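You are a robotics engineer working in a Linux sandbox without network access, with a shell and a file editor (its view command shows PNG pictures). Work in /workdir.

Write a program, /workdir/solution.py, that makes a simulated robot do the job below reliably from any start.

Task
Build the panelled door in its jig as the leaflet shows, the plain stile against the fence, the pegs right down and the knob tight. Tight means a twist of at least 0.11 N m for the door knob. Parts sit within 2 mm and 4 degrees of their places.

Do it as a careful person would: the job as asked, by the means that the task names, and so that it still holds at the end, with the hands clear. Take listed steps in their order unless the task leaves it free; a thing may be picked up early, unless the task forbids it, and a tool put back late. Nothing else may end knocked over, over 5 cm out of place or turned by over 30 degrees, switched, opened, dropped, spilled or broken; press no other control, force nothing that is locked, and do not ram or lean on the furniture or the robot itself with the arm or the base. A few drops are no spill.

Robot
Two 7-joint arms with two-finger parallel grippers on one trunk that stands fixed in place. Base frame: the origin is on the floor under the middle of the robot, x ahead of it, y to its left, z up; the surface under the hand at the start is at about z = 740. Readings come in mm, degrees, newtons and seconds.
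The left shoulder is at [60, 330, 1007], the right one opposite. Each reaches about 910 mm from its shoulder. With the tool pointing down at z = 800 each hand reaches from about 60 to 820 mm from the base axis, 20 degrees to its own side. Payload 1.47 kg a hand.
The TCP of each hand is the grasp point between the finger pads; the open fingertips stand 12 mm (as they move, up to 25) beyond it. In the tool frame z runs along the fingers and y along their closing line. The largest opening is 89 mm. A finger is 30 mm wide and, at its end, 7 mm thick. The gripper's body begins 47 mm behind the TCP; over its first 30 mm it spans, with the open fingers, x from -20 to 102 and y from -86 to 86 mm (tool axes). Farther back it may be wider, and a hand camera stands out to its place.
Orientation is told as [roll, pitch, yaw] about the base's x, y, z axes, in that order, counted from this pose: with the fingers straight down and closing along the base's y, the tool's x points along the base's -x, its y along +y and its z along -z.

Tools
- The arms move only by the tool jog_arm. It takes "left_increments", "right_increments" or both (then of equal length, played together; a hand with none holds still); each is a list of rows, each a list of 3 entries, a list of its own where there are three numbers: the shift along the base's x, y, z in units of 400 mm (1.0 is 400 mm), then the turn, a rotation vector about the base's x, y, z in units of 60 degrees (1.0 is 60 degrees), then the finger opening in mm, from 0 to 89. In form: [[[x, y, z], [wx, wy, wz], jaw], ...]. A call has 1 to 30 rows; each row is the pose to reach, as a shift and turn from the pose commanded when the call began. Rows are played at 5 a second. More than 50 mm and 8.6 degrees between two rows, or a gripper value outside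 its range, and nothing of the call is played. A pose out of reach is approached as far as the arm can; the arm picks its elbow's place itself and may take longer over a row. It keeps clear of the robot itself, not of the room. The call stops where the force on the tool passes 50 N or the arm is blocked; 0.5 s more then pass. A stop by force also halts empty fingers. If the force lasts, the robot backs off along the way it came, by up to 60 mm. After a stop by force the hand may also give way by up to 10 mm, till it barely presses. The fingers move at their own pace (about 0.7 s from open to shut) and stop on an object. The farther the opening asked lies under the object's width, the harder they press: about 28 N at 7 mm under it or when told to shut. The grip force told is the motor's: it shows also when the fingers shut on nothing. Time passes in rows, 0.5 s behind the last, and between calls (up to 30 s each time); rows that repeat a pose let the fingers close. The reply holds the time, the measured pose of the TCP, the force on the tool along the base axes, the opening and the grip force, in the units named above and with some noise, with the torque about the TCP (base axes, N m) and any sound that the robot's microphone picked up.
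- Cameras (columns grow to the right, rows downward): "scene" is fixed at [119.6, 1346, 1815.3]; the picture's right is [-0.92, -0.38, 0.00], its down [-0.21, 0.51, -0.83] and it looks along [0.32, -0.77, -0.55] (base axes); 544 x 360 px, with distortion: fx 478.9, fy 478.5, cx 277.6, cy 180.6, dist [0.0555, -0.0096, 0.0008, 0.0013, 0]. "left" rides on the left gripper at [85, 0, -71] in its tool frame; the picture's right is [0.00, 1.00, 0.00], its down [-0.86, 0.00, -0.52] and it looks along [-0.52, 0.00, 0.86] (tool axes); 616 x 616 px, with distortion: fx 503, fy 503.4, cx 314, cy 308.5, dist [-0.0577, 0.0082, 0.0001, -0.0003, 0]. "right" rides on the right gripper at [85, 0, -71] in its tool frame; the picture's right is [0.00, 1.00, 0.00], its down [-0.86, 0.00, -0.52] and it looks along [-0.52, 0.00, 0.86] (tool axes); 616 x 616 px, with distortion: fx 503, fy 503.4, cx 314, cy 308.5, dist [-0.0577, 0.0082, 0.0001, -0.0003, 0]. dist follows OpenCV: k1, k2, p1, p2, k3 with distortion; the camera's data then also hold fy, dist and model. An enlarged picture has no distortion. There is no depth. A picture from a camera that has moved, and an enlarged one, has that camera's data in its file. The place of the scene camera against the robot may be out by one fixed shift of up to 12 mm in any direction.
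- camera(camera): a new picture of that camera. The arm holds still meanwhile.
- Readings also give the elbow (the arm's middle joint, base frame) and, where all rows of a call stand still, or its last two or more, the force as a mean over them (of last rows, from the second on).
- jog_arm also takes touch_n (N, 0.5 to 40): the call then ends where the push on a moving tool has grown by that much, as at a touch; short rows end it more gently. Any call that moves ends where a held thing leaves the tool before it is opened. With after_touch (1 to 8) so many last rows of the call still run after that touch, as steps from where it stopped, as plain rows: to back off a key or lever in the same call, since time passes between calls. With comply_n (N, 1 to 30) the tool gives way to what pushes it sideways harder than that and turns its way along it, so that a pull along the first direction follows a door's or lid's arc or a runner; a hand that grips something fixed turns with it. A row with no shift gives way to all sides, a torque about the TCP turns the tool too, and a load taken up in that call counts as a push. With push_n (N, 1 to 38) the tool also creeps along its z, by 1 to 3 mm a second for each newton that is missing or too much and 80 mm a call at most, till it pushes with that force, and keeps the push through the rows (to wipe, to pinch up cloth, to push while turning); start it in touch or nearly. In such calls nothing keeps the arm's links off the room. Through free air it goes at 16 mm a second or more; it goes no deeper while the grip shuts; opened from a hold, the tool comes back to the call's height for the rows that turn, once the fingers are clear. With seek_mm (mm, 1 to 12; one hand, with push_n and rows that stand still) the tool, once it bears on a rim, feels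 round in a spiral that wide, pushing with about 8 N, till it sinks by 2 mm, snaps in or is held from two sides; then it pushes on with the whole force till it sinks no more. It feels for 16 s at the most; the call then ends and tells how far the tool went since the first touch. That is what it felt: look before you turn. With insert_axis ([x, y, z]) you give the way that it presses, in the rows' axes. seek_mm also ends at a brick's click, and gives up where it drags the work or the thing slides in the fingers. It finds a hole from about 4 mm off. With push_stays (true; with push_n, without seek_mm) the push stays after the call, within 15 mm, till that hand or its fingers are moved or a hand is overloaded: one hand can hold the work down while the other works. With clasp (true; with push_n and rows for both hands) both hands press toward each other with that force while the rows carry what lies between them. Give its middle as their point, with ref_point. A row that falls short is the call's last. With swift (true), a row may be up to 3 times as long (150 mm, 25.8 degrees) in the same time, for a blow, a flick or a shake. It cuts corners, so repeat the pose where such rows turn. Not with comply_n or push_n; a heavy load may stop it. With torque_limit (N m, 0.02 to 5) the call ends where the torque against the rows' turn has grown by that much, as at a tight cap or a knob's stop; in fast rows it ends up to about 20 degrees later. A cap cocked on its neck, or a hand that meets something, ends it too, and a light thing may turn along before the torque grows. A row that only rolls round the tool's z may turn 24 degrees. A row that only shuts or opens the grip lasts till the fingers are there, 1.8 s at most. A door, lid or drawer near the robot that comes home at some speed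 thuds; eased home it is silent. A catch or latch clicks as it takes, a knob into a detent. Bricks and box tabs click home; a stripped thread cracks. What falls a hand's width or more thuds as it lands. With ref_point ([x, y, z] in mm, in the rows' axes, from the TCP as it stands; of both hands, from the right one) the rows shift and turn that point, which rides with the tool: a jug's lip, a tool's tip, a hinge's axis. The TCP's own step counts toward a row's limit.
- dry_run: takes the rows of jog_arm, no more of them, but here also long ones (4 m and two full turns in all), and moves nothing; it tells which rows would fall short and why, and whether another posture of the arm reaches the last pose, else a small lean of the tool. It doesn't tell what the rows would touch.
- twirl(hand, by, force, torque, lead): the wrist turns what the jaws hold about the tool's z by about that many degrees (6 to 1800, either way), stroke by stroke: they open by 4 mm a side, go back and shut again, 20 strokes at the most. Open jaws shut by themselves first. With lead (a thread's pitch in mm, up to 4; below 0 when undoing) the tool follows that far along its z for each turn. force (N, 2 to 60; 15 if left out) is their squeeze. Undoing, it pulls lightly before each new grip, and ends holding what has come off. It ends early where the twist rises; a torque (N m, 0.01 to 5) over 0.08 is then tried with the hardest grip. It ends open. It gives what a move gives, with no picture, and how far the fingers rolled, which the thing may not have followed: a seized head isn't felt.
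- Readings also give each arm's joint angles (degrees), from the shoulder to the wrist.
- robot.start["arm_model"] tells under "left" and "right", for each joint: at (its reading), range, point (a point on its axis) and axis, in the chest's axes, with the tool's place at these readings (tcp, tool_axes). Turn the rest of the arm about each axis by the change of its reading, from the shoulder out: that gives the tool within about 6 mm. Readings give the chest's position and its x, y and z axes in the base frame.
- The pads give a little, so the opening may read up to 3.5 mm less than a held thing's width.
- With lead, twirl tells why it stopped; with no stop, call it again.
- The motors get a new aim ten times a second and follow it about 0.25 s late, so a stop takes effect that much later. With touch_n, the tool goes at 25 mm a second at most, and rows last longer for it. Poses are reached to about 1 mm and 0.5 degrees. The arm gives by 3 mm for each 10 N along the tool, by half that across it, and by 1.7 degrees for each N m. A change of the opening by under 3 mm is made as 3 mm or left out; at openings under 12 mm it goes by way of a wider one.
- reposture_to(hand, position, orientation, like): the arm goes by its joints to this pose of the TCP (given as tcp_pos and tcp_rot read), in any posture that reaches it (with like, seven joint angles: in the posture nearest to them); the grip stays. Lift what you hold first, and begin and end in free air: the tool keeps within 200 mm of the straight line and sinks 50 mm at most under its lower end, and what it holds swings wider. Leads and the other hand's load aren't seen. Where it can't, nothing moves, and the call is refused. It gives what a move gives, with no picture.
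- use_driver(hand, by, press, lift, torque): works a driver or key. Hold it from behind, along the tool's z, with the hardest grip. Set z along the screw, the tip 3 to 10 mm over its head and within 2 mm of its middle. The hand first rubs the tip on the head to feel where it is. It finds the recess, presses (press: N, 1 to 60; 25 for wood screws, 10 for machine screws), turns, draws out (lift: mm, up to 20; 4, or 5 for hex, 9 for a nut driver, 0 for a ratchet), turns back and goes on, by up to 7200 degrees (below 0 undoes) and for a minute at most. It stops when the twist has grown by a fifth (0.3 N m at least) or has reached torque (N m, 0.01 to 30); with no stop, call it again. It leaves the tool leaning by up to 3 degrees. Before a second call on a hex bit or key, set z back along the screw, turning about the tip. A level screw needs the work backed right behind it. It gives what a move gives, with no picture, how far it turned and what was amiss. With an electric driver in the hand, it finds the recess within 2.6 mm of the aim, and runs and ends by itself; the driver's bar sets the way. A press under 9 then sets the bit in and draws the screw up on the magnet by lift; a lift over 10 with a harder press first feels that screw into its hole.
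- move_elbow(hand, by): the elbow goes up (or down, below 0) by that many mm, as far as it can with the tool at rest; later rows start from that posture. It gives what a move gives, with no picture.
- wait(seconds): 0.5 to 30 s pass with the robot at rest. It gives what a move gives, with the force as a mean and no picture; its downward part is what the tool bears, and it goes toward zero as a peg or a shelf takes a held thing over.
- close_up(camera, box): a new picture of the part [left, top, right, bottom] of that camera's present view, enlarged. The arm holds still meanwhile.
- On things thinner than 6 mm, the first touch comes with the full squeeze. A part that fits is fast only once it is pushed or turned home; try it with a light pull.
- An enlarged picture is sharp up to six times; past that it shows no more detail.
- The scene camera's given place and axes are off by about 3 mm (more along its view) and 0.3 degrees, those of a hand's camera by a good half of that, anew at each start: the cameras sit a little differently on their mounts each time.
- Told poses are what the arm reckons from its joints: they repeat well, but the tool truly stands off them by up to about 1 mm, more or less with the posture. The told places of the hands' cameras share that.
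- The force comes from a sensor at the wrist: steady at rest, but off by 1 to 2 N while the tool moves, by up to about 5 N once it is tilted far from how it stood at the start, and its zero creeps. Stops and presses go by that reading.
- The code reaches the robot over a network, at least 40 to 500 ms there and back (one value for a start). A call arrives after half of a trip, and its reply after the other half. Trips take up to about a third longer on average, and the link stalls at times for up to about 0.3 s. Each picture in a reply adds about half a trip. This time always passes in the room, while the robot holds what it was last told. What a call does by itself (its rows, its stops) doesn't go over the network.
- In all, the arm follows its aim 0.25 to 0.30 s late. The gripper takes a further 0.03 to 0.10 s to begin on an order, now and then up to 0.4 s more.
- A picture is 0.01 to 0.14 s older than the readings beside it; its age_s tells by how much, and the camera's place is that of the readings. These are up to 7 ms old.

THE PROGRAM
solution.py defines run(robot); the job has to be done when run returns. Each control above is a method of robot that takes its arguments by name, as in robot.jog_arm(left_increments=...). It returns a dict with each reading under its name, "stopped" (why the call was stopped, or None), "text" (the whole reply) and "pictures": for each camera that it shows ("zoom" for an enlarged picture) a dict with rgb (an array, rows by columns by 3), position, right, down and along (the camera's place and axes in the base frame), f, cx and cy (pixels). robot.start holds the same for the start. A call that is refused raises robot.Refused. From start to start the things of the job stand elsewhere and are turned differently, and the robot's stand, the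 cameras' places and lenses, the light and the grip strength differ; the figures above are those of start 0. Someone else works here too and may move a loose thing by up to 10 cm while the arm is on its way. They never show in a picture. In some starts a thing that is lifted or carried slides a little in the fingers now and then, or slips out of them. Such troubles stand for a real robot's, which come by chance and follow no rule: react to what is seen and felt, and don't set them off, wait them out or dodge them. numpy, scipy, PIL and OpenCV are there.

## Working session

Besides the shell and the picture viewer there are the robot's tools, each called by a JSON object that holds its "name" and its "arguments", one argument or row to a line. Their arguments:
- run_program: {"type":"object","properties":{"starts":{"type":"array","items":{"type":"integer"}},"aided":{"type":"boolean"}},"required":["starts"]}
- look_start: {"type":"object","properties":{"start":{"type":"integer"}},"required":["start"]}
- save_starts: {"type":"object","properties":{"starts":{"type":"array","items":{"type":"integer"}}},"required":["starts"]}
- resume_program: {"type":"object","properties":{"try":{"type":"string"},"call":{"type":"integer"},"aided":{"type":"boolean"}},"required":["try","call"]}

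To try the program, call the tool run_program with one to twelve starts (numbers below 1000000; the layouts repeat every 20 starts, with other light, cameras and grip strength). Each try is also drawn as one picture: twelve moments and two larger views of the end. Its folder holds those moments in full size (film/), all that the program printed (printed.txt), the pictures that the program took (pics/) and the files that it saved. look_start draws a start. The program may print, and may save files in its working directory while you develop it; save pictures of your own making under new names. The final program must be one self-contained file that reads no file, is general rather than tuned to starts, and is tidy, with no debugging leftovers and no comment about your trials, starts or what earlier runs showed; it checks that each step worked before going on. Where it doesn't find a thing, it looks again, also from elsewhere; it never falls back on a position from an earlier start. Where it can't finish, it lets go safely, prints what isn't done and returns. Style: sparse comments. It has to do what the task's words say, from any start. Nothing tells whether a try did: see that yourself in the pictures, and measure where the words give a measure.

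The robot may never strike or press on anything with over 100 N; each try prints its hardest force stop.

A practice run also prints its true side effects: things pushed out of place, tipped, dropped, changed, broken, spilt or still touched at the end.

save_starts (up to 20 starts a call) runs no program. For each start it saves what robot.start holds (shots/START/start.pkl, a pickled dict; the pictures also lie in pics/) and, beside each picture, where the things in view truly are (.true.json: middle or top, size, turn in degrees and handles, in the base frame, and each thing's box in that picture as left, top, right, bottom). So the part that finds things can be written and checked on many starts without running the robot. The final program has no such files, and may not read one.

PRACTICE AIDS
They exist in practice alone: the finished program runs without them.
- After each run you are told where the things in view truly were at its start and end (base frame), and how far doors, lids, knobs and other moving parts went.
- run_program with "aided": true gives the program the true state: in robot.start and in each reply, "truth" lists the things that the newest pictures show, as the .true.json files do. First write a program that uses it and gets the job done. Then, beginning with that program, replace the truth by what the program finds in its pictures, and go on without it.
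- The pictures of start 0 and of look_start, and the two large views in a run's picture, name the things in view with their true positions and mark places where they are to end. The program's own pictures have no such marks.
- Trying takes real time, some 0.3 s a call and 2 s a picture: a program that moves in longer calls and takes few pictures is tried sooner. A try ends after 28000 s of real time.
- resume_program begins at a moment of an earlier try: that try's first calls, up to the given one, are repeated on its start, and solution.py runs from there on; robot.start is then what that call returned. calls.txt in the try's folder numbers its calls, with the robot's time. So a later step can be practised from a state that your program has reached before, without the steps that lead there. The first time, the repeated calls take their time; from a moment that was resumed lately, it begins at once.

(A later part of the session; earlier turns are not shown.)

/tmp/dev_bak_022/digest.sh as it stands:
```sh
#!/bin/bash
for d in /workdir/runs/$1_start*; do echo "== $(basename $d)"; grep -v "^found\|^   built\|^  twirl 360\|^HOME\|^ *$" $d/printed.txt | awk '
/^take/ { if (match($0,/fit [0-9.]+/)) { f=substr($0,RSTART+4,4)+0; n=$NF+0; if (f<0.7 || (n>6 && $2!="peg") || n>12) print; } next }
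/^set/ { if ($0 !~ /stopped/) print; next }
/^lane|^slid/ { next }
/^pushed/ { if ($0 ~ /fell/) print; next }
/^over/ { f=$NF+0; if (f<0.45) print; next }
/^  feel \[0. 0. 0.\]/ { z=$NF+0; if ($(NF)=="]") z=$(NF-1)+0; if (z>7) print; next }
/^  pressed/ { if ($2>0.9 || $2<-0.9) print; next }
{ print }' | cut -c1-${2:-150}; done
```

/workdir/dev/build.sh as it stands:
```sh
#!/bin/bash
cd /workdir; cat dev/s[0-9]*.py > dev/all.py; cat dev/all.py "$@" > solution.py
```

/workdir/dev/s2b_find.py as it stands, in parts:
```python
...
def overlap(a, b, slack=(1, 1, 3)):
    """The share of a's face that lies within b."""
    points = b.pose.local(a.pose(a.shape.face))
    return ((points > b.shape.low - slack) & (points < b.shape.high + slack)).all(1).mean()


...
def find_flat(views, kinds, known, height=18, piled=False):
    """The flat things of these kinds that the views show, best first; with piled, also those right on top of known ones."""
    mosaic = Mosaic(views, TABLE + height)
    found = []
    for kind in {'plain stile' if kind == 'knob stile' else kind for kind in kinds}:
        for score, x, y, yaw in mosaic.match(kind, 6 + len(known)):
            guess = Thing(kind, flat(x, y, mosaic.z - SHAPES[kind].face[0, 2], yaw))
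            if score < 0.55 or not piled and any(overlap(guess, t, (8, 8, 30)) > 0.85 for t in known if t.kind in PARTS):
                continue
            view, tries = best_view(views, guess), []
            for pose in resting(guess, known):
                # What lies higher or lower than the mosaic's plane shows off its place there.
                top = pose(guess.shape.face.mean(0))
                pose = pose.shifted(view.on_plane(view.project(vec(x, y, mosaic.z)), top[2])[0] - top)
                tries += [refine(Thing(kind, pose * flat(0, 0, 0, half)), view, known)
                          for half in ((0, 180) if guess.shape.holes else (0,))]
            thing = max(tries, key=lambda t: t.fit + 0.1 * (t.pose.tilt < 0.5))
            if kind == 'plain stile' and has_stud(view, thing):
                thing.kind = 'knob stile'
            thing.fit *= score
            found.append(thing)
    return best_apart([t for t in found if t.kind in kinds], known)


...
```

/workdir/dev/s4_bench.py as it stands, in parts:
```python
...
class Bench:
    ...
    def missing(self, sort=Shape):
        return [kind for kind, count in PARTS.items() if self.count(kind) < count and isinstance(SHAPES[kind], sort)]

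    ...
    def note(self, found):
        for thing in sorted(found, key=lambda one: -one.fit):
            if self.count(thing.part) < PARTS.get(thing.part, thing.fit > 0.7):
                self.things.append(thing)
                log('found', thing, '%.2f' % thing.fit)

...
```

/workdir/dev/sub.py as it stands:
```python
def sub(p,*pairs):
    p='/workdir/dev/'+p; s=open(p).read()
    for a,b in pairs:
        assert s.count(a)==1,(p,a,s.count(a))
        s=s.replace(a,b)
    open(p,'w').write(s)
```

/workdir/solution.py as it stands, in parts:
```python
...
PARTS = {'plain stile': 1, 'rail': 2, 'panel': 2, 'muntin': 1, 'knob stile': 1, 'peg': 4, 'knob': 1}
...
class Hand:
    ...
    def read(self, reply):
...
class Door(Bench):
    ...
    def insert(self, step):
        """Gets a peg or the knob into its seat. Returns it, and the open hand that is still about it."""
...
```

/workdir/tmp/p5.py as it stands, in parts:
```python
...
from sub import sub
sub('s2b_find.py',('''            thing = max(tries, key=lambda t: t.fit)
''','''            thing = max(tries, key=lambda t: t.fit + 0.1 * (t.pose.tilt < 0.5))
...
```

```bash
cd /workdir && cat dev/s4_bench.py
```

```text
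# ---------------------------------------------------------------- looking, travelling and handling

WIDTH = {'plain stile': 36, 'knob stile': 36, 'rail': 40, 'muntin': 32, 'panel': 58, 'peg': 10, 'knob': 30}
HOVER = 55.0

# A grip is the hand's pose in the thing's frame, the width between the pads and the opening to come down with.
Grip = namedtuple('Grip', 'pose width opening cost')
Plan = namedtuple('Plan', 'cost hand thing grip goal')


def tips_at(point, R, gap):
    """The hand pose, turned as R, that has the middle of the fingertips' ends at this point."""
    return Pose(point + tip_depth(gap) * R[:, 2], R)


def flat_grips(thing):
    width, reach = WIDTH[thing.kind], int(thing.shape.boxes[0, 0, 1] - 25) // 16 * 16
    levels = (2, 5, 7.5) if thing.kind == 'panel' else (2.5, 6.5, 10.5, 14)
    for along, yaw, pitch, level in itertools.product(range(-reach, reach + 1, 16), (0, 180), (0, 10, -10, 20, -20), levels):
        pose = tips_at(vec(along, 0, level + 16 * abs(np.sin(np.radians(pitch)))), turn(yaw, pitch), width)
        yield pose, width, (along / 55) ** 2 + abs(pitch) / 10 + (level / 7) ** 2


def standing_grips(thing):
    width = WIDTH[thing.kind]
    for yaw, pitch, level in itertools.product(range(0, 360, 15), (0, 12, -12), (25, 30) if thing.kind == 'peg' else (13, 16)):
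        yield tips_at(vec(0, 0, level), turn(yaw, pitch), width), width, abs(pitch) / 4 + level / 5


def lying_grips(thing):
    """A hand that leans to take it can then lean the other way to stand it up."""
    peg = thing.kind == 'peg'
    level = thing.pose.inv() * Pose(thing.pose(20 * UP), turn(thing.pose.yaw, thing.pose.tilt - 90 if peg else 0))
    ways = [(yaw, 0) for yaw in range(0, 360, 90 if peg else 15)]
    ways += itertools.product((0, 180), (35, -35, 45, -45, 55, -55))
    dips = (3.4, 2, 0.5) if peg else (11, 7, 4)
    for (yaw, lean), aside, dip in itertools.product(ways, (0, 6, -6, 12, -12) if peg else (0, 6, -6), dips):
        R, width = turn(yaw, lean), 40 if peg and yaw % 180 else WIDTH[thing.kind]
        tips = turn(yaw) @ vec(aside + 3 * np.sign(lean), 0, -dip) - 16 * np.sign(lean) * R[:, 0]
        yield level * tips_at(tips, R, width), width, abs(lean) / 30 + abs(aside) / 8 + 1.5 * dips.index(dip) + (yaw % 180 > 0)


def grips(thing):
    """The ways to take a thing, the best first."""
    ways = (lying_grips if thing.lying else standing_grips if thing.round else flat_grips)(thing)
    return sorted((Grip(pose, width, width + play, cost + price) for pose, width, cost in ways for play, price in ((12, 0), (6, 1))),
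                  key=lambda grip: grip.cost)


def upright(kind, spot):
    """The poses of a part that stands the right way up at this spot."""
    poses = [spot * flat(0, 0, 0, yaw) for yaw in range(0, 360, 30 if kind in ('peg', 'knob') else 180)]
    return poses + [pose * Pose((0, 0, 40), turn(0, 180)) for pose in poses if kind == 'peg']


def laid_down(kind, spot):
    """The poses of a peg or the knob that lies at this spot."""
    return [settle(Thing(kind, Pose()).moved(spot.p, turn(yaw, lean)), []).pose
            for yaw in range(0, 360, 30) for lean in ((90,) if kind == 'peg' else (KNOB_LEAN, 90, 180))]


class Bench:
    """What lies where, and the two hands that work on it."""

    def __init__(self, robot):
        self.robot = robot
        self.hands = [Hand(robot, 'left'), Hand(robot, 'right')]
        self.things, self.jig, self.last_seen = [], None, None
        self.surveys = 0

    def others(self, *these):
        return [thing for thing in self.things if thing not in these]

    def loose(self, *kinds):
        return [thing for thing in self.things if thing.kind in (kinds or PARTS) and not thing.built]

    def count(self, kind):
        return sum(thing.part == kind for thing in self.things)

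    def missing(self, sort=Shape):
        return [kind for kind, count in PARTS.items() if self.count(kind) < count and isinstance(SHAPES[kind], sort)]

    # Travelling

    def clear_height(self, hand, pose, jaw):
        """The pose, raised if need be till the hand and its load pass over everything on the bench."""
        top = max([TABLE + 45] + [t.pose(corners(np.c_[t.shape.low, t.shape.high]))[:, 2].max()
                                  for t in self.others(hand.held) if t.kind != 'leaflet'])
        under = min(lowest(pose, hand_boxes(gap)) for gap in (jaw, hand.jaw)) - 8
        if hand.held:
            under = min(under, lowest(pose * hand.grip.inv(), hand.held.shape.boxes))
        return pose.raised(max(0, top + 10 - under))

    def passes(self, hand, poses, jaw):
        tall = Solids([t for t in self.things if t.kind == 'leaflet'])
        boxes = hand_boxes(max(jaw, hand.jaw))
        return all(tall.clearance(pose, boxes) > 6 and
                   (not hand.held or tall.clearance(pose * hand.grip.inv(), hand.held.shape.boxes) > 6) for pose in poses)

    def way(self, hand, goal, jaw):
        """Rows that lead up, across and down to goal, round the leaflet."""
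        up, over = (self.clear_height(hand, pose, jaw) for pose in (hand.aim, goal))
        for back_up, back_over in sorted(itertools.product((0, 70, 150, 240), repeat=2), key=sum):
            vias = [pose.shifted(-back * unit((pose.p - hand.shoulder * (1, 0.5, 0)) * (1, 0.3, 0)))
                    for pose, back in ((up, back_up), (over, back_over)) if back]
            across = hand.route(up, vias + [over], 30.0 if hand.held else 45.0)
            if self.passes(hand, across[1:-1], jaw) and hand.can_follow(across):
                rise = hand.between(hand.aim, up, 20.0) if up.p[2] > hand.aim.p[2] + 1 else []
                down = hand.between(over, goal, 20.0) if over.p[2] > goal.p[2] + 1 else []
                return [(pose, hand.jaw) for pose in rise] + [(pose, jaw) for pose in across + down + [goal]]
        return []

    def go(self, hand, goal, jaw):
        """Whether the hand got there. If it is stopped, it goes back a little along the way it came."""
        rows = self.way(hand, goal, jaw)
        stopped = hand.play(rows) if rows else 'no way'
        self.check_load(hand)
        log('go', hand.side, stopped, goal, hand.joints)
        if rows and stopped:
            here = np.argmin([np.linalg.norm(pose.p - hand.pose.p) + np.linalg.norm(rotvec(pose.R.T @ hand.pose.R)) for pose, _ in rows])
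            hand.line(rows[max(here - 1, 0)][0], step=15.0)
        return not stopped

    def park(self, hand):
        """Takes the hand out to its side, and gives the arm a posture with room to every side."""
        home = flat(400, 480 * hand.sign, TABLE + 300, 150 * hand.sign)
        jaw = hand.jaw if hand.held else OPEN
        arrived = self.go(hand, home, jaw)
        if not arrived:
            hand.line(hand.aim.at_height(max(hand.aim.p[2], TABLE + 200)))
        if not arrived or hand.cramped():
            hand.reposture(home)
        self.check_load(hand)
        if np.linalg.norm(hand.pose.p - home.p) > 20:
            raise Trouble('the %s arm cannot get out of the way' % hand.side)
        hand.parked = True

    def travel(self, hand, goal, jaw=None):
        jaw = hand.jaw if jaw is None else jaw
        other = self.hands[1 - self.hands.index(hand)]
        if not other.parked and (goal.p[1] * hand.sign < 260 or other.pose.p[1] * other.sign < 150):
            self.park(other)
        if hand.cramped() and not hand.held and not hand.parked:
            self.park(hand)
        if not self.go(hand, goal, jaw):
            self.park(hand)
            if not self.go(hand, goal, jaw):
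                raise Trouble('the %s arm cannot get there' % hand.side)

    def check_load(self, hand):
        if hand.held and (hand.squeeze < 5 or abs(hand.gap - hand.width) > 5):
            thing, hand.held = hand.held, None
            thing.pose = Pose(hand.pose.p, thing.pose.R)
            self.lose(thing, 'is no longer between the fingers')

    def lose(self, thing, how):
        if not thing.built:
            self.things.remove(thing)
            self.last_seen = thing.pose.p
        raise Trouble('the %s %s' % (thing.kind, how))

    # Looking

    def look_at(self, points, least, avoid=None):
        """A picture of the points from as nearly overhead as is easy, and from elsewhere than the view to avoid."""
        points = np.asarray(points, float)
        centre = (points.min(0) + points.max(0)) / 2
        solids, boxes, options = Solids(self.things), hand_boxes(OPEN), []
        for hand, yaw, slant, distance in itertools.product(self.hands, range(0, 360, 30), (0, 10, 22), least * vec(1, 1.2, 1.45, 1.8)):
            pose = eye_pose(centre, yaw, slant + 5, distance, 6)
            cost = (hand.strain(pose) + slant / 14 + distance / 90 + 25 * (1 - in_picture(pose, points))
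                    + abs(hand.stretch(pose)[1] - hand.stretch(hand.aim)[1]) / 250
                    + np.linalg.norm(pose.p - hand.aim.p) / 600)
            if avoid is not None:
                cost += max(0, 110 - np.linalg.norm((pose(LENS) - avoid.eye)[:2])) / 15
            options.append((cost, len(options), hand, pose))
        for cost, _, hand, pose in sorted(options):
            if np.isfinite(cost) and solids.clearance(pose, boxes) > 15:
                self.travel(hand, pose, OPEN)
                return hand.look()
        raise Trouble('there is no way to look at that place')

    def look_down(self, x, y, far):
        hand = self.hands[0 if y >= 0 else 1]
        poses = [eye_pose(vec(x - short, y, TABLE), yaw, slant, distance) for short in (0, 70, 140)
                 for distance in (far, 440) for slant in (0, 10, 20, 30) for yaw in (180, 90 * hand.sign)]
        self.travel(hand, min(poses, key=lambda pose: hand.strain(pose) + poses.index(pose) / 3), OPEN)
        return hand.look()

    def survey(self):
        """Goes over the whole bench, row by row, till everything is found; each time from other places."""
        views = [] if self.surveys else [hand.first_views[0] for hand in self.hands]
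        middle = (self.jig.pose.p[1] if self.jig else 0) + (0, 0, 60, -60)[self.surveys % 4]
        far = (540, 540, 420, 470)[self.surveys % 4]
        self.surveys += 1
        for x in (570, 400, 720):
            views += [self.look_down(x, middle + y, far) for y in (480, 160, -480, -160)]
            for kind, finder in (('jig', find_jig), ('leaflet', find_leaflet)):
                self.things += [] if self.count(kind) else filter(None, [finder(views)])
            self.jig = next((thing for thing in self.things if thing.kind == 'jig'), None)
            if self.jig:
                self.take_in(views, fallen=self.surveys > 1)
                if self.count('leaflet') and not self.missing():
                    return
        if self.jig:
            self.note(find_flat(views, self.missing(Flat), self.things, 30, piled=True))

    def take_in(self, views, fallen=True):
        """Brings what is known up to date with these views."""
        for thing in self.loose():
            view = best_view(views, thing)
            if share_in_view(view, thing, self.others(thing)) > 0.9:
                seen = refine(thing, view, self.things)
                if seen.fit > 0.5:
                    thing.pose = seen.pose
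                else:
                    log('gone', thing, '%.2f' % seen.fit)
                    self.things.remove(thing)
                    self.last_seen = thing.pose.p
        flats, turned = self.missing(Flat), self.missing(Turned)
        if flats:
            found = find_flat(views, flats + ['rack'] * (not self.count('rack')), self.things)
            self.note(found + (find_on_edge(views, flats, self.things) if fallen else []))
        if turned:
            self.note(find_turned(views, turned, self.things))

    def note(self, found):
        for thing in sorted(found, key=lambda one: -one.fit):
            if self.count(thing.part) < PARTS.get(thing.part, thing.fit > 0.7):
                self.things.append(thing)
                log('found', thing, '%.2f' % thing.fit)

    def search(self):
        """Looks for what is missing: from two sides around the place where it was lost, then everywhere."""
        near, self.last_seen = self.last_seen, None
        if near is not None and self.missing():
            around = near * (1, 1, 0) + [(x, y, TABLE + 15) for x in (-130, 0, 130) for y in (-130, 0, 130)]
            views = [self.look_at(around, 330)]
            self.take_in(views + [self.look_at(around, 330, avoid=views[0])])
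        if self.missing():
            self.survey()

    # Handling

    def cost_at(self, hand, pose, grip, solids):
        """How awkward it is to come down on a thing that lies at pose."""
        at = pose * grip.pose
        cost = hand.strain(at, at.raised(HOVER)) if at.tilt < 62 else np.inf
        if np.isfinite(cost):
            boxes = hand_boxes(grip.opening)
            if lowest(at, BODY) < TABLE + 12 or lowest(at, boxes) < TABLE + 1.2:
                return np.inf
            room = solids.clearance(at, boxes)
            if room < 1.2 or min(solids.clearance(at.raised(dz), boxes) for dz in (20, HOVER)) < 1.2:
                return np.inf
            cost += max(0, 8 - solids.clearance(at.raised(6), boxes)) / 3 + max(0, 2 - room) + (at.tilt / 45) ** 2
        return cost

    def plan(self, thing, goals):
        """The easiest way to take the thing to one of the goals."""
        solids = Solids(self.others(thing))
        best = Plan(np.inf, None, thing, None, None)
        for grip in grips(thing):
            if grip.cost >= best.cost:
                break
            for hand in self.hands:
                first = grip.cost + self.cost_at(hand, thing.pose, grip, solids)
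                roll = hand.stretch(thing.pose * grip.pose)[1]
                for goal in goals if first < best.cost else ():
                    cost = first + abs(hand.stretch(goal * grip.pose)[1] - roll) / 250
                    if cost < best.cost:
                        cost += self.cost_at(hand, goal, grip, solids)
                        if cost < best.cost:
                            best = Plan(cost, hand, thing, grip, goal)
        return best

    def free_spots(self, thing, near, on_board=False):
        """Level places with room to spare for the thing, the nearest to that point first."""
        others = self.others(thing)
        solids = Solids([other for other in others if other is not self.jig])
        (x0, y0, _), (x1, y1, _) = thing.shape.low - 20, thing.shape.high + 20
        ground = np.array(list(itertools.product(np.linspace(x0, x1, 24), np.linspace(y0, y1, 6), [0])))
        # What is round may roll, so it is kept well away from the bench's edge.
        spots = self.jig.pose([(x, y, 0) for x in range(-182 if thing.round else -222, 0, 20) for y in range(-480, 481, 20)])
        for spot, yaw in itertools.product(sorted(spots, key=lambda spot: np.linalg.norm(spot[:2] - near[:2])), (0, 90)):
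            pose = flat(*spot, self.jig.pose.yaw + yaw)
            heights = support(others, pose(ground))
            pose = pose.at_height(heights[0])
            if (np.ptp(heights) < 1 and heights[0] < TABLE + 1 + BOARD * on_board
                    and self.jig.pose.local(pose(ground))[:, 0].min() > -280
                    and solids.clearance(pose, thing.shape.boxes) > (35 if thing.round else 18)):
                yield pose

    def pass_on(self, thing, goals=()):
        """Puts the thing where it can be taken to one of the goals, or at least out in the open."""
        start = thing.pose
        log('pass on', thing)
        if self.plan(thing, [start]).hand:
            nears = [start.p, vec(self.jig.pose.p[0] - 222, 0)] + [goal.p for goal in goals[:1]]
            spots = [spot for near in nears for spot in
                     itertools.islice(self.free_spots(thing, near, bool(goals) and not thing.round), 0, 21, 7)]
            for placings in (upright, laid_down)[:1 + thing.lying]:
                plans = [plan for plan in (self.plan(thing, placings(thing.kind, spot)) for spot in spots) if plan.hand]
                costs = []
                for plan in plans:
                    thing.pose = plan.goal
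                    after = goals if placings is upright else upright(thing.kind, flat(*plan.goal.p[:2], TABLE))
                    costs.append(plan.cost + min(self.plan(thing, after).cost if after else 0, 30))
                    thing.pose = start
                if plans:
                    return self.carry(plans[np.argmin(costs)])
        return self.drag(thing, self.way_out(thing))

    def way_out(self, thing):
        """The shift that leads the thing away from what hems it in."""
        walls = Solids(self.others(thing), above=thing.pose(thing.shape.skin)[:, 2].min() + 2.5)
        now = self.jig.pose.local(thing.middle)
        options = []
        for heading, length in itertools.product(range(0, 360, 30), (15, 30, 50, 80)):
            shift = length * turn(thing.pose.yaw + heading)[:, 0]
            rooms = [walls.clearance(thing.pose.shifted(f * shift), thing.shape.boxes) for f in np.linspace(0, 1, 6)]
            x, y, _ = self.jig.pose.local(thing.middle + shift)
            if min(rooms) > min(rooms[0], 0) - 2 and min(now[0], -230) <= x <= max(now[0], 0) and abs(y) <= max(abs(now[1]), 480):
                options.append((length / 15 - min(rooms[-1], 22), *shift))
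        if not options:
            raise Trouble('there is no way to take the %s' % thing.kind)
        return vec(*min(options)[1:])

    def drag(self, thing, shift):
        """Presses shut fingers on a thing that leaves them no room to grip, and draws it along."""
        top = vec(*thing.middle[:2], thing.middle[2] + WIDTH[thing.kind] / 2) if thing.round else thing.pose(vec(0, 0, thing.shape.high[2]))
        solids, options = Solids(self.others(thing)), []
        for hand, yaw in itertools.product(self.hands, range(0, 360, 30)):
            at = tips_at(top, turn(thing.pose.yaw + yaw), 0)
            if solids.clearance(at, hand_boxes(0)) > 0.5 or not thing.round and solids.clearance(at.raised(3), hand_boxes(0)) > 0.5:
                options.append((hand.strain(at, at.shifted(shift)) + abs(np.sin(np.radians(yaw))), len(options), hand, at))
        cost, _, hand, at = min(options, default=(np.inf, 0, None, None))
        if not np.isfinite(cost):
            raise Trouble('there is no way to reach the %s' % thing.kind)
        self.travel(hand, at.raised(20), 0)
        touched = hand.line(at.raised(-6), step=3.0, touch_n=3.0)
        if touched:
            hand.line(hand.aim.shifted(shift), step=5.0, push_n=4.0 if thing.round or thing.kind in ON_EDGE else 12.0)
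        log('drag', thing, shift, touched and touched[:10], hand.pose.p - at.p, hand.force)
        hand.line(hand.aim.at_height(at.p[2] + 25), step=5.0)
        self.lose(thing, 'has been drawn aside')

    def topple(self, thing):
        """Rolls a part that has come to stand on its edge back onto its face, with any stud upward."""
        view = self.look_at(thing.pose(thing.shape.face), 200)
        seen = refine(thing, view, self.things)
        log('topple', thing, seen, '%.2f' % seen.fit)
        if seen.fit < 0.6:
            self.lose(thing, 'is not where it was')
        thing.pose = seen.pose
        walls, across = Solids(self.others(thing), above=thing.pose.p[2] + 2.5), thing.pose.R[:, 1]

        def merit(side):
            stud = refine(Thing('stud', thing.pose * Pose((0, -9 * side, 18), turn(roll=90 * side))), view)
            room = walls.clearance(thing.pose.shifted(27 * side * across), thing.shape.boxes)
            log('  side', side, '%.2f %.1f' % (stud.fit, room))
            return stud.fit if thing.part == 'knob stile' else room

        self.drag(thing, 28 * max((1, -1), key=merit) * across)

    def carry(self, plan):
        self.take(plan)
        self.set_down(plan.hand, plan.goal, plan.grip.opening)

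    def take(self, plan, along=()):
        """Comes down on the thing and grips it. What the closer look corrects goes for the things along, too."""
        hand, thing, grip = plan.hand, plan.thing, plan.grip
        self.travel(hand, (thing.pose * grip.pose).raised(HOVER), OPEN)
        view = hand.look()
        seen = refine(thing, view, self.things)
        if seen.fit < 0.7 and thing.round:
            seen = max([seen] + find_turned([view], [thing.kind], self.others(thing)), key=lambda one: one.fit)
        elif seen.fit < 0.7 and thing.pose.p[2] > TABLE + BOARD + 2:
            seen = max(seen, refine(thing, view, self.things, 2 * LEANING), key=lambda one: one.fit)
        shift, swing = seen.middle - thing.middle, np.linalg.norm(rotvec(seen.pose.R @ thing.pose.R.T))
        log('take', thing, hand.side, 'fit %.2f' % seen.fit, shift, grip.pose, grip.opening, '%.1f' % plan.cost)
        if seen.fit < 0.5:
            self.lose(thing, 'is not where it was')
        thing.pose = seen.pose
        if np.linalg.norm(shift) > (5 if along else 7) or swing > 12:
            raise Trouble('the %s has moved' % thing.kind)
        for other in along:
            other.pose = other.pose.shifted(shift * (1, 1, 0))
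        at = thing.pose * grip.pose
        hand.line(at.raised(38), jaw=grip.opening, hold=2)
        if hand.line(at.raised(-1.5 * thing.lying), step=5.0, touch_n=4.0) and hand.pose.p[2] > at.p[2] + 1.5:
            log('came down', hand.pose, at)
            self.lose(thing, 'was in the way of the fingers')
        hand.line(hand.aim, jaw=max(grip.width - 10, 0))
        hand.held, hand.width = thing, grip.width
        self.check_load(hand)
        # The fingers have centred it between them.
        seat, planned = hand.pose.inv() * thing.pose, grip.pose.inv()
        hand.grip = Pose((seat.p[0], planned.p[1], seat.p[2]), planned.R).inv()

    def release(self, hand, opening):
        thing, hand.held = hand.held, None
        thing.pose = hand.pose * hand.grip.inv()
        hand.line(hand.aim, jaw=opening, hold=1)

    def set_down(self, hand, goal, opening):
        """Lowers what the hand holds till it is borne, and lets go."""
        thing, at = hand.held, goal * hand.grip
        self.travel(hand, at.raised(12))
        stopped = hand.line(at.raised(-4), step=2.5, touch_n=3.5)
        self.check_load(hand)
        log('set', hand.held.kind, stopped and stopped[:12], np.round(hand.pose.p - at.p, 1), hand.force)
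        self.release(hand, opening)
        thing.pose = goal.shifted((hand.pose.p - at.p) * (1, 1, 0))
        if thing.kind == 'peg' and goal.tilt > 170:
            thing.pose = flat(*thing.middle - 20 * UP)

    def put_aside(self, hand):
        """Sets what the hand holds down on a free spot, if it can."""
        thing, solids = hand.held, Solids(self.others(hand.held))
        grip = Grip(hand.grip, hand.width, hand.width + 10, 0)
        goals = [goal for spot in itertools.islice(self.free_spots(thing, hand.pose.p), 0, 42, 7) for goal in upright(thing.kind, spot)]
        costs = [self.cost_at(hand, goal, grip, solids) + np.linalg.norm(rotvec(goal.R @ grip.pose.R @ hand.pose.R.T)) / 100 for goal in goals]
        if goals and np.isfinite(min(costs)):
            self.set_down(hand, goals[np.argmin(costs)], grip.opening)

    def let_go(self):
        """Lowers whatever is still held right where it is, and lifts the hands."""
        for hand in self.hands:
            if hand.held:
                thing = hand.held
                hand.line(hand.aim.at_height(TABLE + 20), step=5.0, touch_n=4.0)
                self.release(hand, hand.width + 10)
                self.things.remove(thing)
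                self.last_seen = thing.pose.p
            elif hand.jaw < hand.gap - 3:
                hand.line(hand.aim, jaw=hand.gap + 6)
            if not hand.parked:
                hand.line(self.clear_height(hand, hand.aim, hand.jaw), step=15.0)
```

```bash
cd /workdir && cat dev/s5_door.py; cat tmp/pile.py; cat dev/digest.sh
```

```text
# ---------------------------------------------------------------- the door

# In the leaflet's order: the kind of part and its place (x, y, yaw) in the jig. A flat part is set down
# at x = start, slid in the fingers up to x = held_to, and pushed from there.
Step = namedtuple('Step', 'kind x y yaw start held_to', defaults=(0, None, None))
PLAIN_STILE = Step('plain stile', -18, 0, -90, -62, -56)
RAILS = [Step('rail', -98, 110, 0, -131, -98), Step('rail', -98, -110, 180, -131, -98)]
INFILL = [Step('panel', -59, 0, 90, -222, -160), Step('muntin', -98, 0, 90, -210, -150), Step('panel', -137, 0, 90, -222, -167)]
KNOB_STILE = Step('knob stile', -178, 0, 90, -212, -207)
FRAME = [PLAIN_STILE, *RAILS, *INFILL, KNOB_STILE]
PEGS = [Step('peg', x, y) for x in (-23, -173) for y in (-109, 109)]
KNOB = Step('knob', -180, 0)
SQUARING = Step('squaring up', 0, 0)
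STEPS = [*FRAME, *PEGS, KNOB, SQUARING]

# How far above its seat a peg or the knob stands on the rim.
RIM = {'peg': 18.0, 'knob': 12.0}
PITCH, TIGHT = 1.0, 0.2
AROUND = [radius * turn(angle + 30 * ring)[:, 0] for ring, radius in enumerate((0, 1, 1.75, 2.1))
          for angle in range(0, 360 if radius else 1, 60)]


class Door(Bench):

    def __init__(self, robot):
        super().__init__(robot)
        self.done, self.tries, self.pushes = {}, Counter(), Counter()

    def errors(self, part, step):
        """How far the part lies ahead of its place, to the left of it, and turned from it."""
        local = self.jig.pose.inv() * part.pose
        return local.p[0] - step.x, local.p[1] - step.y, wrap(local.yaw - step.yaw, 180 if step in INFILL else 360)

    def in_lane(self, part, step):
        ahead, aside, askew = self.errors(part, step)
        return (step.start - step.x - 110 < ahead < 3 and abs(aside) < 7 and abs(askew) < 4
                and part.pose.tilt < 1 and abs(part.pose.p[2] - TABLE - BOARD) < 2 and self.jig.pose.local(part.pose.p)[0] > -235)

    def is_home(self, part, step, slack=0.0):
        ahead, aside, askew = self.errors(part, step)
        return self.in_lane(part, step) and ahead > -1.0 - slack and abs(aside) < 3 + slack and abs(askew) < 1.5 + slack

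    def fixed(self):
        return [self.jig, *self.done.values()]

    def look_at_jig(self):
        """Measures the jig and the parts on it in one picture."""
        view = self.look_at(self.jig.pose([(x, y, 12) for x in (15, -100, -190, -235) for y in (-140, 0, 140)
                                           if x > -200 or not y]), 280)
        seen = refine(self.jig, view, self.things)
        if seen.fit < 0.4:
            raise Trouble('the jig is not to be seen')
        move = flat(*seen.pose.p, seen.pose.yaw) * flat(*self.jig.pose.p, self.jig.pose.yaw).inv()
        for thing in self.things:
            if thing is self.jig or self.on_jig(thing):
                thing.pose = move * thing.pose
        for step, part in list(self.done.items()):
            if step in FRAME and step not in INFILL and len(outline(view, part, self.others(part), False)[0]) > 25:
                seen = refine(part, view, self.things, spans=(3, 1.6, 1, 1))
                log('   built', seen.kind, np.array(self.errors(seen, step)), '%.2f' % seen.fit)
                part.pose = seen.pose if seen.fit > 0.4 else part.pose
                covered = any(later in self.done and later.kind != step.kind for later in STEPS[STEPS.index(step):])
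                if not covered and (seen.fit < 0.25 or not self.is_home(part, step, 0.7 if step is KNOB_STILE else 3)):
                    self.done.pop(step).built = False
        self.take_in([view])

    def on_jig(self, thing):
        x, y, _ = self.jig.pose.local(thing.pose(thing.shape.face)).T
        return ((-248 < x) & (x < 22) & (np.abs(y) < 155)).any()

    def fetch(self, kind, goals):
        """A plan that takes one of the loose parts to a goal; or, having put one where such a plan begins, None."""
        parts = self.loose(kind)
        parts = [part for part in parts if self.on_jig(part) or not part.round and part.pose.p[2] > TABLE + 1] or parts
        plans = [plan for plan in (self.plan(part, goals) for part in parts if not part.lying) if plan.hand]
        if plans:
            return min(plans, key=lambda plan: plan.cost)
        parts.sort(key=lambda part: np.linalg.norm(part.pose.p - goals[0].p) - 300 * bool(self.plan(part, [part.pose]).hand))
        self.pass_on(parts[0], goals)
        return None

    # The frame

    def advance_part(self, step):
        part = next((part for part in self.loose(step.kind) if self.in_lane(part, step)), None)
        splayed = [rail for rail in RAILS if step is KNOB_STILE and abs(self.tenon(rail)) > abs(rail.y) + 1.8]
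        if splayed and self.tries[step] % 3 == 1:
            self.close_in(splayed[0])
        elif part is None:
            goals = [self.jig.pose * flat(step.start, step.y, 0, step.yaw + half) for half in (0, 180)[:1 + (step in INFILL)]]
            plan = self.fetch(step.kind, goals)
            if plan:
                self.carry(plan)
        elif self.is_home(part, step):
            log('HOME', step.kind, np.array(self.errors(part, step)))
            part.built, self.done[step] = True, part
            return
        else:
            ahead, aside, askew = self.errors(part, step)
            side = self.lane(step) + (0, 0, 1.2, -1.2)[self.pushes[step] % 4] * (step is not PLAIN_STILE)
            log('lane', step.kind, np.array([ahead, aside, askew]), '%.1f' % side)
            crooked = abs(step.y + aside - side) > 0.8
            stuck = self.pushes[step] and ahead < -2.5
            if step in RAILS or stuck or step.x + ahead < step.held_to - 2 and (step in INFILL or crooked):
                self.slide(part, step, side)
            if step not in RAILS:
                self.push(part, step)
        self.look_at_jig()

    def tenon(self, rail):
        """The y of the rail's free end."""
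        return self.jig.pose.local(self.done[rail].pose(vec(-70 * np.sign(rail.y), 0, 0)))[1]

    def lane(self, step):
        """The y at which the part meets those that are already in."""
        if step is PLAIN_STILE or step in RAILS:
            return step.y
        ends = np.mean([self.tenon(rail) for rail in RAILS])
        return np.clip(0, ends - 0.4, ends + 0.4)

    def slide(self, part, step, side):
        """Grips the part where it lies and slides it toward the fence, feeling past corners that catch."""
        local = self.jig.pose.inv() * part.pose
        yaw = local.yaw - self.errors(part, step)[2]
        plan = self.plan(part, [part.pose])
        if not plan.hand:
            return self.drag(part, -20 * self.jig.pose.R[:, 0])
        hand = plan.hand
        self.take(plan, along=self.fixed())

        def at(x, y, slant=0.0):
            return self.jig.pose * flat(x, y - WIDTH[part.kind] / 2 * np.radians(slant), -0.5, yaw + slant) * hand.grip

        def reached():
            return self.jig.pose.local((hand.pose * hand.grip.inv()).p)[0]

        lane, end = side, step.held_to + (3 if step in RAILS else 0)
        if local.p[0] > step.held_to:
            hand.line(at(step.held_to, local.p[1]), step=3.0, touch_n=25.0)
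        hand.line(at(reached() - 2, side), step=2.0, touch_n=10.0)
        idle = hand.moment[2]
        for attempt in range(10):
            hand.line(at(end, side), step=3.0, touch_n=16.0 if step in RAILS else 8.0)
            self.check_load(hand)
            x = reached()
            if x > step.held_to - 2.5:
                break
            hand.line(at(x + 3.5, side), step=2.0)
            arm = hand.pose.p - (hand.pose * hand.grip.inv()).p
            twist = hand.moment[2] - idle + np.cross(arm, hand.force)[2] / 1000
            sideways = hand.force @ self.jig.pose.R[:, 1]
            log('  caught', '%.1f %.1f' % (x, reached()), hand.force, '%.2f' % twist)
            if reached() > x + 2.2:
                continue
            if step in INFILL and abs(twist) > 0.1:
                # The free end goes in ahead and makes room, so that the caught one clears its corner.
                slant = 3.0 * np.sign(twist)
                hand.line(at(x - 1.5, side, slant), step=2.0)
                side -= 0.9 * np.sign(twist)
                hand.line(at(x - 1.5, side, slant), step=2.0)
                hand.line(at(x + 4, side), step=2.0, touch_n=8.0)
                log('  slanted', '%.1f' % reached(), hand.force)
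            else:
                hand.line(at(x - 4, side), step=2.0)
                side = side + np.sign(sideways) if step in RAILS and abs(sideways) > 1.5 else lane + (1, -1, 2, -2)[attempt % 4]
                hand.line(at(x - 4, side), step=2.0)
        log('slid', part.kind, '%.1f' % reached(), hand.force)
        hand.line(Pose(hand.pose.p, hand.aim.R))
        self.release(hand, plan.grip.opening)
        local = self.jig.pose.inv() * part.pose
        part.pose = self.jig.pose * flat(*local.p[:2], 0, yaw)
        if local.p[0] < step.held_to - 3:
            raise Trouble('the %s does not slide in' % part.kind)
        return None

    def shove(self, part, place, beyond, force):
        """Pushes the part along the x of its place with both fingers, wide apart, so that it stays square.

        Returns how far short of the place it stopped."""
        half = WIDTH[part.kind] / 2
        rear = place.local(part.pose([(x, y, 0) for x in (-55, 55) for y in (-half, half)]))[:, 0].min()

        def behind(x, yaw, pitch):
            R = turn(0, -pitch) @ turn(yaw)
            return place * tips_at(vec(x, 0, 2) + 14.8 * (2 * abs(R[2, 0]) * UP - turn(0, -pitch)[:, 0]), R, OPEN)

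        solids, options = Solids(self.others(part)), []
        for hand, yaw, pitch in itertools.product(self.hands, (0, 180), (0, 8, 16)):
            first, last = behind(rear - 7, yaw, pitch), behind(beyond - half, yaw, pitch)
            room = min(solids.clearance(pose, hand_boxes(OPEN)) for pose in (first, behind(-half - 2, yaw, pitch), first.raised(30)))
            cost = hand.strain(first, last) + pitch / 6 + np.linalg.norm(first.p - hand.aim.p) / 800
            options.append((cost if room > 1.2 else np.inf, len(options), hand, first, last))
        cost, _, hand, first, last = min(options)
        if not np.isfinite(cost):
            raise Trouble('there is no way to push the %s' % part.kind)
        self.travel(hand, first.raised(24), OPEN)
        if hand.line(first, step=5.0, touch_n=4.0) and hand.pose.p[2] > first.p[2] + 2:
            self.lose(part, 'was in the way of the fingers')
        hand.line(last, step=4.0, touch_n=force)
        short = (last.p - hand.pose.p) @ place.R[:, 0] - beyond
        log('pushed', part.kind, hand.side, '%.1f' % short, hand.force)
        hand.line(Pose(hand.pose.p - 5 * place.R[:, 0], hand.aim.R), step=3.0)
        return max(short, 0)

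    def push(self, part, step):
        # The panels and the muntin have play in their grooves, so only the first of them is pushed to a stop.
        short = self.shove(part, self.jig.pose * flat(step.x, 0, 0), 9 * (step not in INFILL[1:]), min(14.0 + 4 * self.pushes[step], 26.0))
        self.pushes[step] += 1
        local = self.jig.pose.inv() * part.pose
        part.pose = self.jig.pose * flat(step.x - short, local.p[1], 0, local.yaw - self.errors(part, step)[2])

    def close_in(self, step):
        """Pushes a rail that has swung outward back to its place."""
        rail = self.done[step]
        self.shove(rail, self.jig.pose * flat(step.x, step.y, 0, -90 * np.sign(step.y)), 0, 6.0)
        rail.pose = self.jig.pose * flat(step.x + self.errors(rail, step)[0], step.y, 0, step.yaw)

    # Pegs and knob

    def seat(self, step):
        """The stile that takes this peg or the knob, and the point of it on which that comes to stand."""
        stile = self.done[PLAIN_STILE if step.x > -100 else KNOB_STILE]
        points = [STUD] if step is KNOB else [vec(x, y, 0) for x, y, _ in stile.shape.holes]
        return stile, min(points, key=lambda point: abs(self.jig.pose.local(stile.pose(point))[1] - step.y))

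    def bring(self, step):
        """Takes a peg or the knob over its seat. Returns the hand, and its pose for the thing right down."""
        stile, point = self.seat(step)
        goals = upright(step.kind, flat(*stile.pose(point)))[:12]
        plan = self.fetch(step.kind, goals)
        if not plan:
            return None, None
        hand, thing = plan.hand, plan.thing
        self.take(plan)
        self.travel(hand, (plan.goal * hand.grip).raised(RIM[step.kind] + 24))
        view = hand.look()
        thing.pose = hand.pose * hand.grip.inv()
        held = refine(thing, view, self.things, vec(0.7, FAST, 4, FAST, 3, FAST), frame=hand.pose.R)
        seen = refine(stile, view, self.things, SHIFT, spans=(3, 1.6, 1, 1))
        log('over', step.kind, 'stile', seen.pose.p - stile.pose.p, '%.2f' % seen.fit, 'held', hand.pose.R.T @ (held.pose.p - thing.pose.p), '%.1f %.2f' % (held.pose.tilt, held.fit))
        if held.fit > 0.4 and np.linalg.norm(held.pose.p - thing.pose.p) > 1.5:
            hand.grip = held.pose.inv() * hand.pose
        if seen.fit < 0.4:
            raise Trouble('the %s is not where it was' % stile.kind)
        seat = Thing('stud', Pose(seen.pose(point), seen.pose.R))
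        if step is KNOB:
            stud = refine(seat, view, (), vec(3, FAST, FAST, FAST, FAST, FAST), (3, 1.6, 1, 1), seen.pose.R)
            log('  stud', stud.pose.p - seat.pose.p, '%.2f' % stud.fit)
            seat = stud if stud.fit > 0.4 else seat
        return hand, Pose(seat.pose.p, plan.goal.R) * hand.grip

    def feel_in(self, hand, home):
        """Lowers the peg or knob into its seat and lets go. Where it meets the rim, it tries the places round about."""
        thing = hand.held
        rim, pitch = RIM[thing.kind], 2.2 if thing.kind == 'peg' else 1.1
        for offset in AROUND:
            aim = home.shifted(pitch * offset)
            hand.line(aim.raised(rim + 4), step=3.0, touch_n=4.0)
            hand.line(aim.raised(-3), step=2.5, touch_n=4.0)
            log('  feel', pitch * offset, hand.pose.p - home.p)
            if hand.pose.p[2] > home.p[2] + rim - 3:
                # A twist under light pressure lets a chamfer slide.
                foot = Pose(hand.pose.p - 3 * UP, aim.R) * hand.grip.inv()
                hand.play([(foot * flat(0, 0, 0, twist) * hand.grip, hand.jaw) for twist in (0, 6, 12, 18, 12, 6, 0)])
                hand.line(hand.aim.raised(3))
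                log('  twist', hand.pose.p - home.p)
                if hand.pose.p[2] < home.p[2] + rim - 1.8:
                    hand.line(aim.raised(-3), step=2.5, touch_n=4.0)
            self.check_load(hand)
            height = hand.pose.p[2] - home.p[2]
            if height < rim - 3:
                if thing.kind == 'knob' and height < THREAD - 3:
                    break
                self.release(hand, WIDTH[thing.kind] + 12)
                thing.pose = flat(*thing.pose.p)
                return thing
            hand.line(hand.aim.at_height(home.p[2] + max(height, rim) + 4))
        raise Trouble('the %s does not find its seat' % thing.kind)

    def press_on(self, hand, thing, force):
        """Presses on top of the thing with shut fingers, and so feels how high it stands."""
        top = tips_at(thing.pose(thing.shape.high * UP), hand.aim.R, 0)
        hand.line(top.raised(8), step=10.0)
        hand.line(hand.aim, jaw=0)
        touched = hand.line(top.raised(-22), step=2.5, touch_n=force)
        sunk = top.p[2] - hand.pose.p[2] + 3 * np.sin(np.radians(top.tilt))
        hand.line(hand.aim.raised(15))
        if not touched:
            self.lose(thing, 'is not under the fingers')
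        thing.pose = thing.pose.raised(-sunk)

    def insert(self, step):
        """Gets a peg or the knob into its seat. Returns it, and the open hand that is still about it."""
        stile, point = self.seat(step)
        for part in self.loose(step.kind):
            x, y, z = part.pose.p - stile.pose(point)
            if not part.lying and np.hypot(x, y) < 6 and z < RIM[step.kind] - 3:
                plan = self.plan(part, [part.pose])
                if not plan.hand:
                    raise Trouble('there is no way to reach the %s' % part.kind)
                self.take(plan)
                self.release(plan.hand, plan.grip.opening)
                return part, plan.hand
        hand, home = self.bring(step)
        return hand and self.feel_in(hand, home), hand

    def fit_peg(self, step):
        peg, hand = self.insert(step)
        for force in (8.0, 30.0) if peg else ():
            self.press_on(hand, peg, force)
            log('  pressed', '%.1f' % (peg.pose.p[2] - TABLE - BOARD))
            if abs(peg.pose.p[2] - TABLE - BOARD) < 1.5:
                peg.built, self.done[step] = True, peg
                return
        if peg:
            raise Trouble('the peg does not go right down')

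    def fit_knob(self, step):
        knob, hand = self.insert(step)
        if not knob:
            return
        stile, point = self.seat(step)
        axis = vec(*knob.pose.p[:2], stile.pose(point)[2])
        height, stopped = min(knob.pose.p[2] - axis[2], THREAD), None
        for _ in range(10):
            # The hand wanders as it twirls, so it is set back over the stud for each turn.
            hand.line(tips_at(axis + (12 + max(height, 0)) * UP, turn(hand.aim.yaw), WIDTH['knob']), step=4.0)
            rolled, stopped = hand.twirl(360, force=15, torque=TIGHT, lead=PITCH)
            height -= PITCH * rolled / 360
            log('  twirl', rolled, stopped, hand.pose.p - axis)
            if stopped:
                break
        knob.pose = flat(*axis + THREAD * UP)
        self.press_on(hand, knob, 5.0)
        log('  knob', '%.1f' % (knob.pose.p[2] - axis[2]))
        if 'torque' not in (stopped or '') or knob.pose.p[2] > axis[2] + 1.5:
            raise Trouble('the knob is not tight yet')
        knob.built, self.done[step] = True, knob

    def square_up(self, step):
        """Tightening the knob shifts the door, so it is nudged sideways by the knob and pushed home again."""
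        stile, knob = self.done[KNOB_STILE], self.done[KNOB]
        self.look_at_jig()
        ahead, aside, askew = self.errors(stile, KNOB_STILE)
        rails = np.mean([self.errors(self.done[rail], rail)[1] for rail in RAILS])
        log('square', np.array([ahead, aside, askew, rails]))
        if max(abs(aside), abs(rails), 2.3 * abs(askew) - ahead) < min(0.7 + 0.2 * self.tries[step], 1.8):
            self.done[step] = stile
            return
        aside = (aside + rails) / 2
        if abs(aside) > 0.5:
            knob.pose = flat(*stile.pose(STUD))
            options = [(hand, tips_at(knob.pose(12 * UP), turn(self.jig.pose.yaw + yaw), WIDTH['knob']))
                       for hand in self.hands for yaw in (0, 180)]
            hand, at = min(options, key=lambda pair: pair[0].strain(pair[1]) + np.linalg.norm(pair[0].aim.p - pair[1].p) / 500)
            self.travel(hand, at.raised(HOVER), OPEN)
            seen = refine(knob, hand.look(), self.things)
            log('  nudge', seen.pose.p - knob.pose.p, '%.2f' % seen.fit)
            at = at.shifted((seen.pose.p - knob.pose.p) * (seen.fit > 0.5) - (aside + 0.6 * np.sign(aside)) * self.jig.pose.R[:, 1])
            hand.line(at.raised(38), jaw=44, hold=2)
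            if not hand.line(at, step=5.0, touch_n=4.0):
                # The jaws stay wider than the knob, so that they cannot undo it.
                hand.line(at, jaw=WIDTH['knob'] + 1.2, hold=1)
                hand.line(at, jaw=44, hold=1)
        self.push(stile, KNOB_STILE)

    def undone(self):
        return [step for step in STEPS if step not in self.done]

    def work(self):
        """Takes the next step a stage further."""
        step = self.undone()[0]
        strays = [part for part in self.loose() if self.on_jig(part) and part.kind != step.kind
                  and not any(later.kind == part.kind and self.is_home(part, later, 2) for later in FRAME)]
        if self.loose(*ON_EDGE):
            self.topple(self.loose(*ON_EDGE)[0])
        elif step is SQUARING:
            self.square_up(step)
        elif not self.loose(step.kind):
            self.tries[step] += 3
            raise Trouble('no %s is to be seen' % step.kind)
        elif strays:
            self.pass_on(strays[0])
        else:
            (self.advance_part if step in FRAME else self.fit_peg if step in PEGS else self.fit_knob)(step)

    def build(self):
        trouble = None
        while self.undone():
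            step = self.undone()[0]
            self.tries[step] += 1
            if self.tries[step] > 18:
                raise GiveUp(trouble or 'the %s does not go in' % step.kind)
            try:
                for hand in self.hands:
                    if hand.held:
                        self.put_aside(hand)
                if trouble:
                    self.let_go()
                if step is not SQUARING and (self.last_seen is not None or not self.loose(step.kind)):
                    self.search()
                if trouble and self.jig and step is not SQUARING:
                    self.look_at_jig()
                trouble = None
                self.work()
            except Trouble as why:
                trouble = why
                print('Trying again: %s.' % why)


def run(robot):
    door = Door(robot)
    try:
        door.build()
        print('The door is built.')
    except (GiveUp, robot.Refused) as why:
        print('Not finished: %s. Not done: %s.' % (why, ', '.join(step.kind for step in door.undone())))
        door.let_go()
    for hand in door.hands:
        if not hand.parked:
            hand.line(hand.aim.at_height(max(hand.aim.p[2], TABLE + 260)))

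_build = Door.build
def build(door):
    door.survey()
    rng = np.random.default_rng(int(door.robot.start['pictures']['left']['f'] * 100))
    base = door.loose('knob stile')[0]
    kind, along = [('rail', 72), ('muntin', 30), ('rail', -20), ('panel', 60)][int(door.robot.start['pictures']['left']['f'] * 10) % 4]
    thing = min(door.loose(kind), key=lambda t: np.linalg.norm(t.pose.p - base.pose.p))
    plan = door.plan(thing, upright(kind, base.pose * flat(along, rng.uniform(-4, 4), 36, rng.uniform(-4, 4))))
    print('PILE', kind, along)
    try:
        door.take(plan)
        door.travel(plan.hand, plan.goal * plan.hand.grip)
        plan.hand.line(plan.hand.aim, jaw=80, hold=2)
        door.check_load(plan.hand)
    except Trouble as why:
        print(why)
    door.let_go()
    global STEPS
    STEPS = FRAME
    _build(door)
Door.build = build
#!/bin/bash
for d in /workdir/runs/$1_start${3:-*}; do echo "== $(basename $d)"; grep -v "^   built\|^  twirl 360\|^HOME\|^ *$\|^go [a-z]* None" $d/printed.txt | awk '
/^found/ { if (!started) next }
/^take/ { started=1; if (match($0,/fit [0-9.]+/)) { f=substr($0,RSTART+4,4)+0; n=$NF+0; if (f<0.7 || (n>7 && $2!="peg") || n>12 || $0 !~ /^take[^|]*\|[^,]*, tilt 0.0/) print; } next }
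/^set/ { if ($0 !~ /stopped/) print; next }
/^lane|^slid/ { next }
/^reposture/ { r++; next }
/^pushed/ { if ($2=="rail" || $(NF-4)+0>2) print; next }
/^over/ { f=$NF+0; if (f<0.45) print; next }
/^  feel \[0. 0. 0.\]/ { z=$NF+0; if ($(NF)=="]") z=$(NF-1)+0; if (z>7) print; next }
/^  pressed/ { if ($2>0.9 || $2<-0.9) print; next }
/^  stud/ { if ($NF<0.5) print; next }
/^  twirl.*torque asked/ { next }
{ print }
END { print "repostures", r+0 }' | cut -c1-${2:-150}; done
```

```bash
cd /workdir && cat dev/sub.py && python - <<'EOF'
import sys
sys.path.insert(0,'dev')
from sub import sub
sub('s2b_find.py',
("""            if score < 0.55 or not piled and any(overlap(guess, t, (8, 8, 30)) > 0.85 for t in known if t.kind in PARTS):
                continue
""",
"""            under = [t for t in known if t.kind in PARTS and overlap(guess, t, (8, 8, 30)) > 0.85]
            if score < 0.55 or any(not piled or t.shape is guess.shape for t in under):
                continue
"""))
sub('s4_bench.py',
("""            self.note(find_flat(views, self.missing(Flat), self.things, 30, piled=True))
""",
"""            self.note([thing for thing in find_flat(views, self.missing(Flat), self.things, 30, piled=True) if thing.fit > 0.6])
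"""))
EOF
dev/build.sh tmp/x.py && python -c "
import ast;ast.parse(open('solution.py').read())" && tail -15 solution.py
```

```text
def sub(p,*pairs):
    p='/workdir/dev/'+p; s=open(p).read()
    for a,b in pairs:
        assert s.count(a)==1,(p,a,s.count(a))
        s=s.replace(a,b)
    open(p,'w').write(s)
        door.let_go()
    for hand in door.hands:
        if not hand.parked:
            hand.line(hand.aim.at_height(max(hand.aim.p[2], TABLE + 260)))


def log(*a):
    print(*a)
np.set_printoptions(suppress=True, precision=1)
_run = run
def run(robot):
    try:
        _run(robot)
    finally:
        print(' ' * 2100)
```

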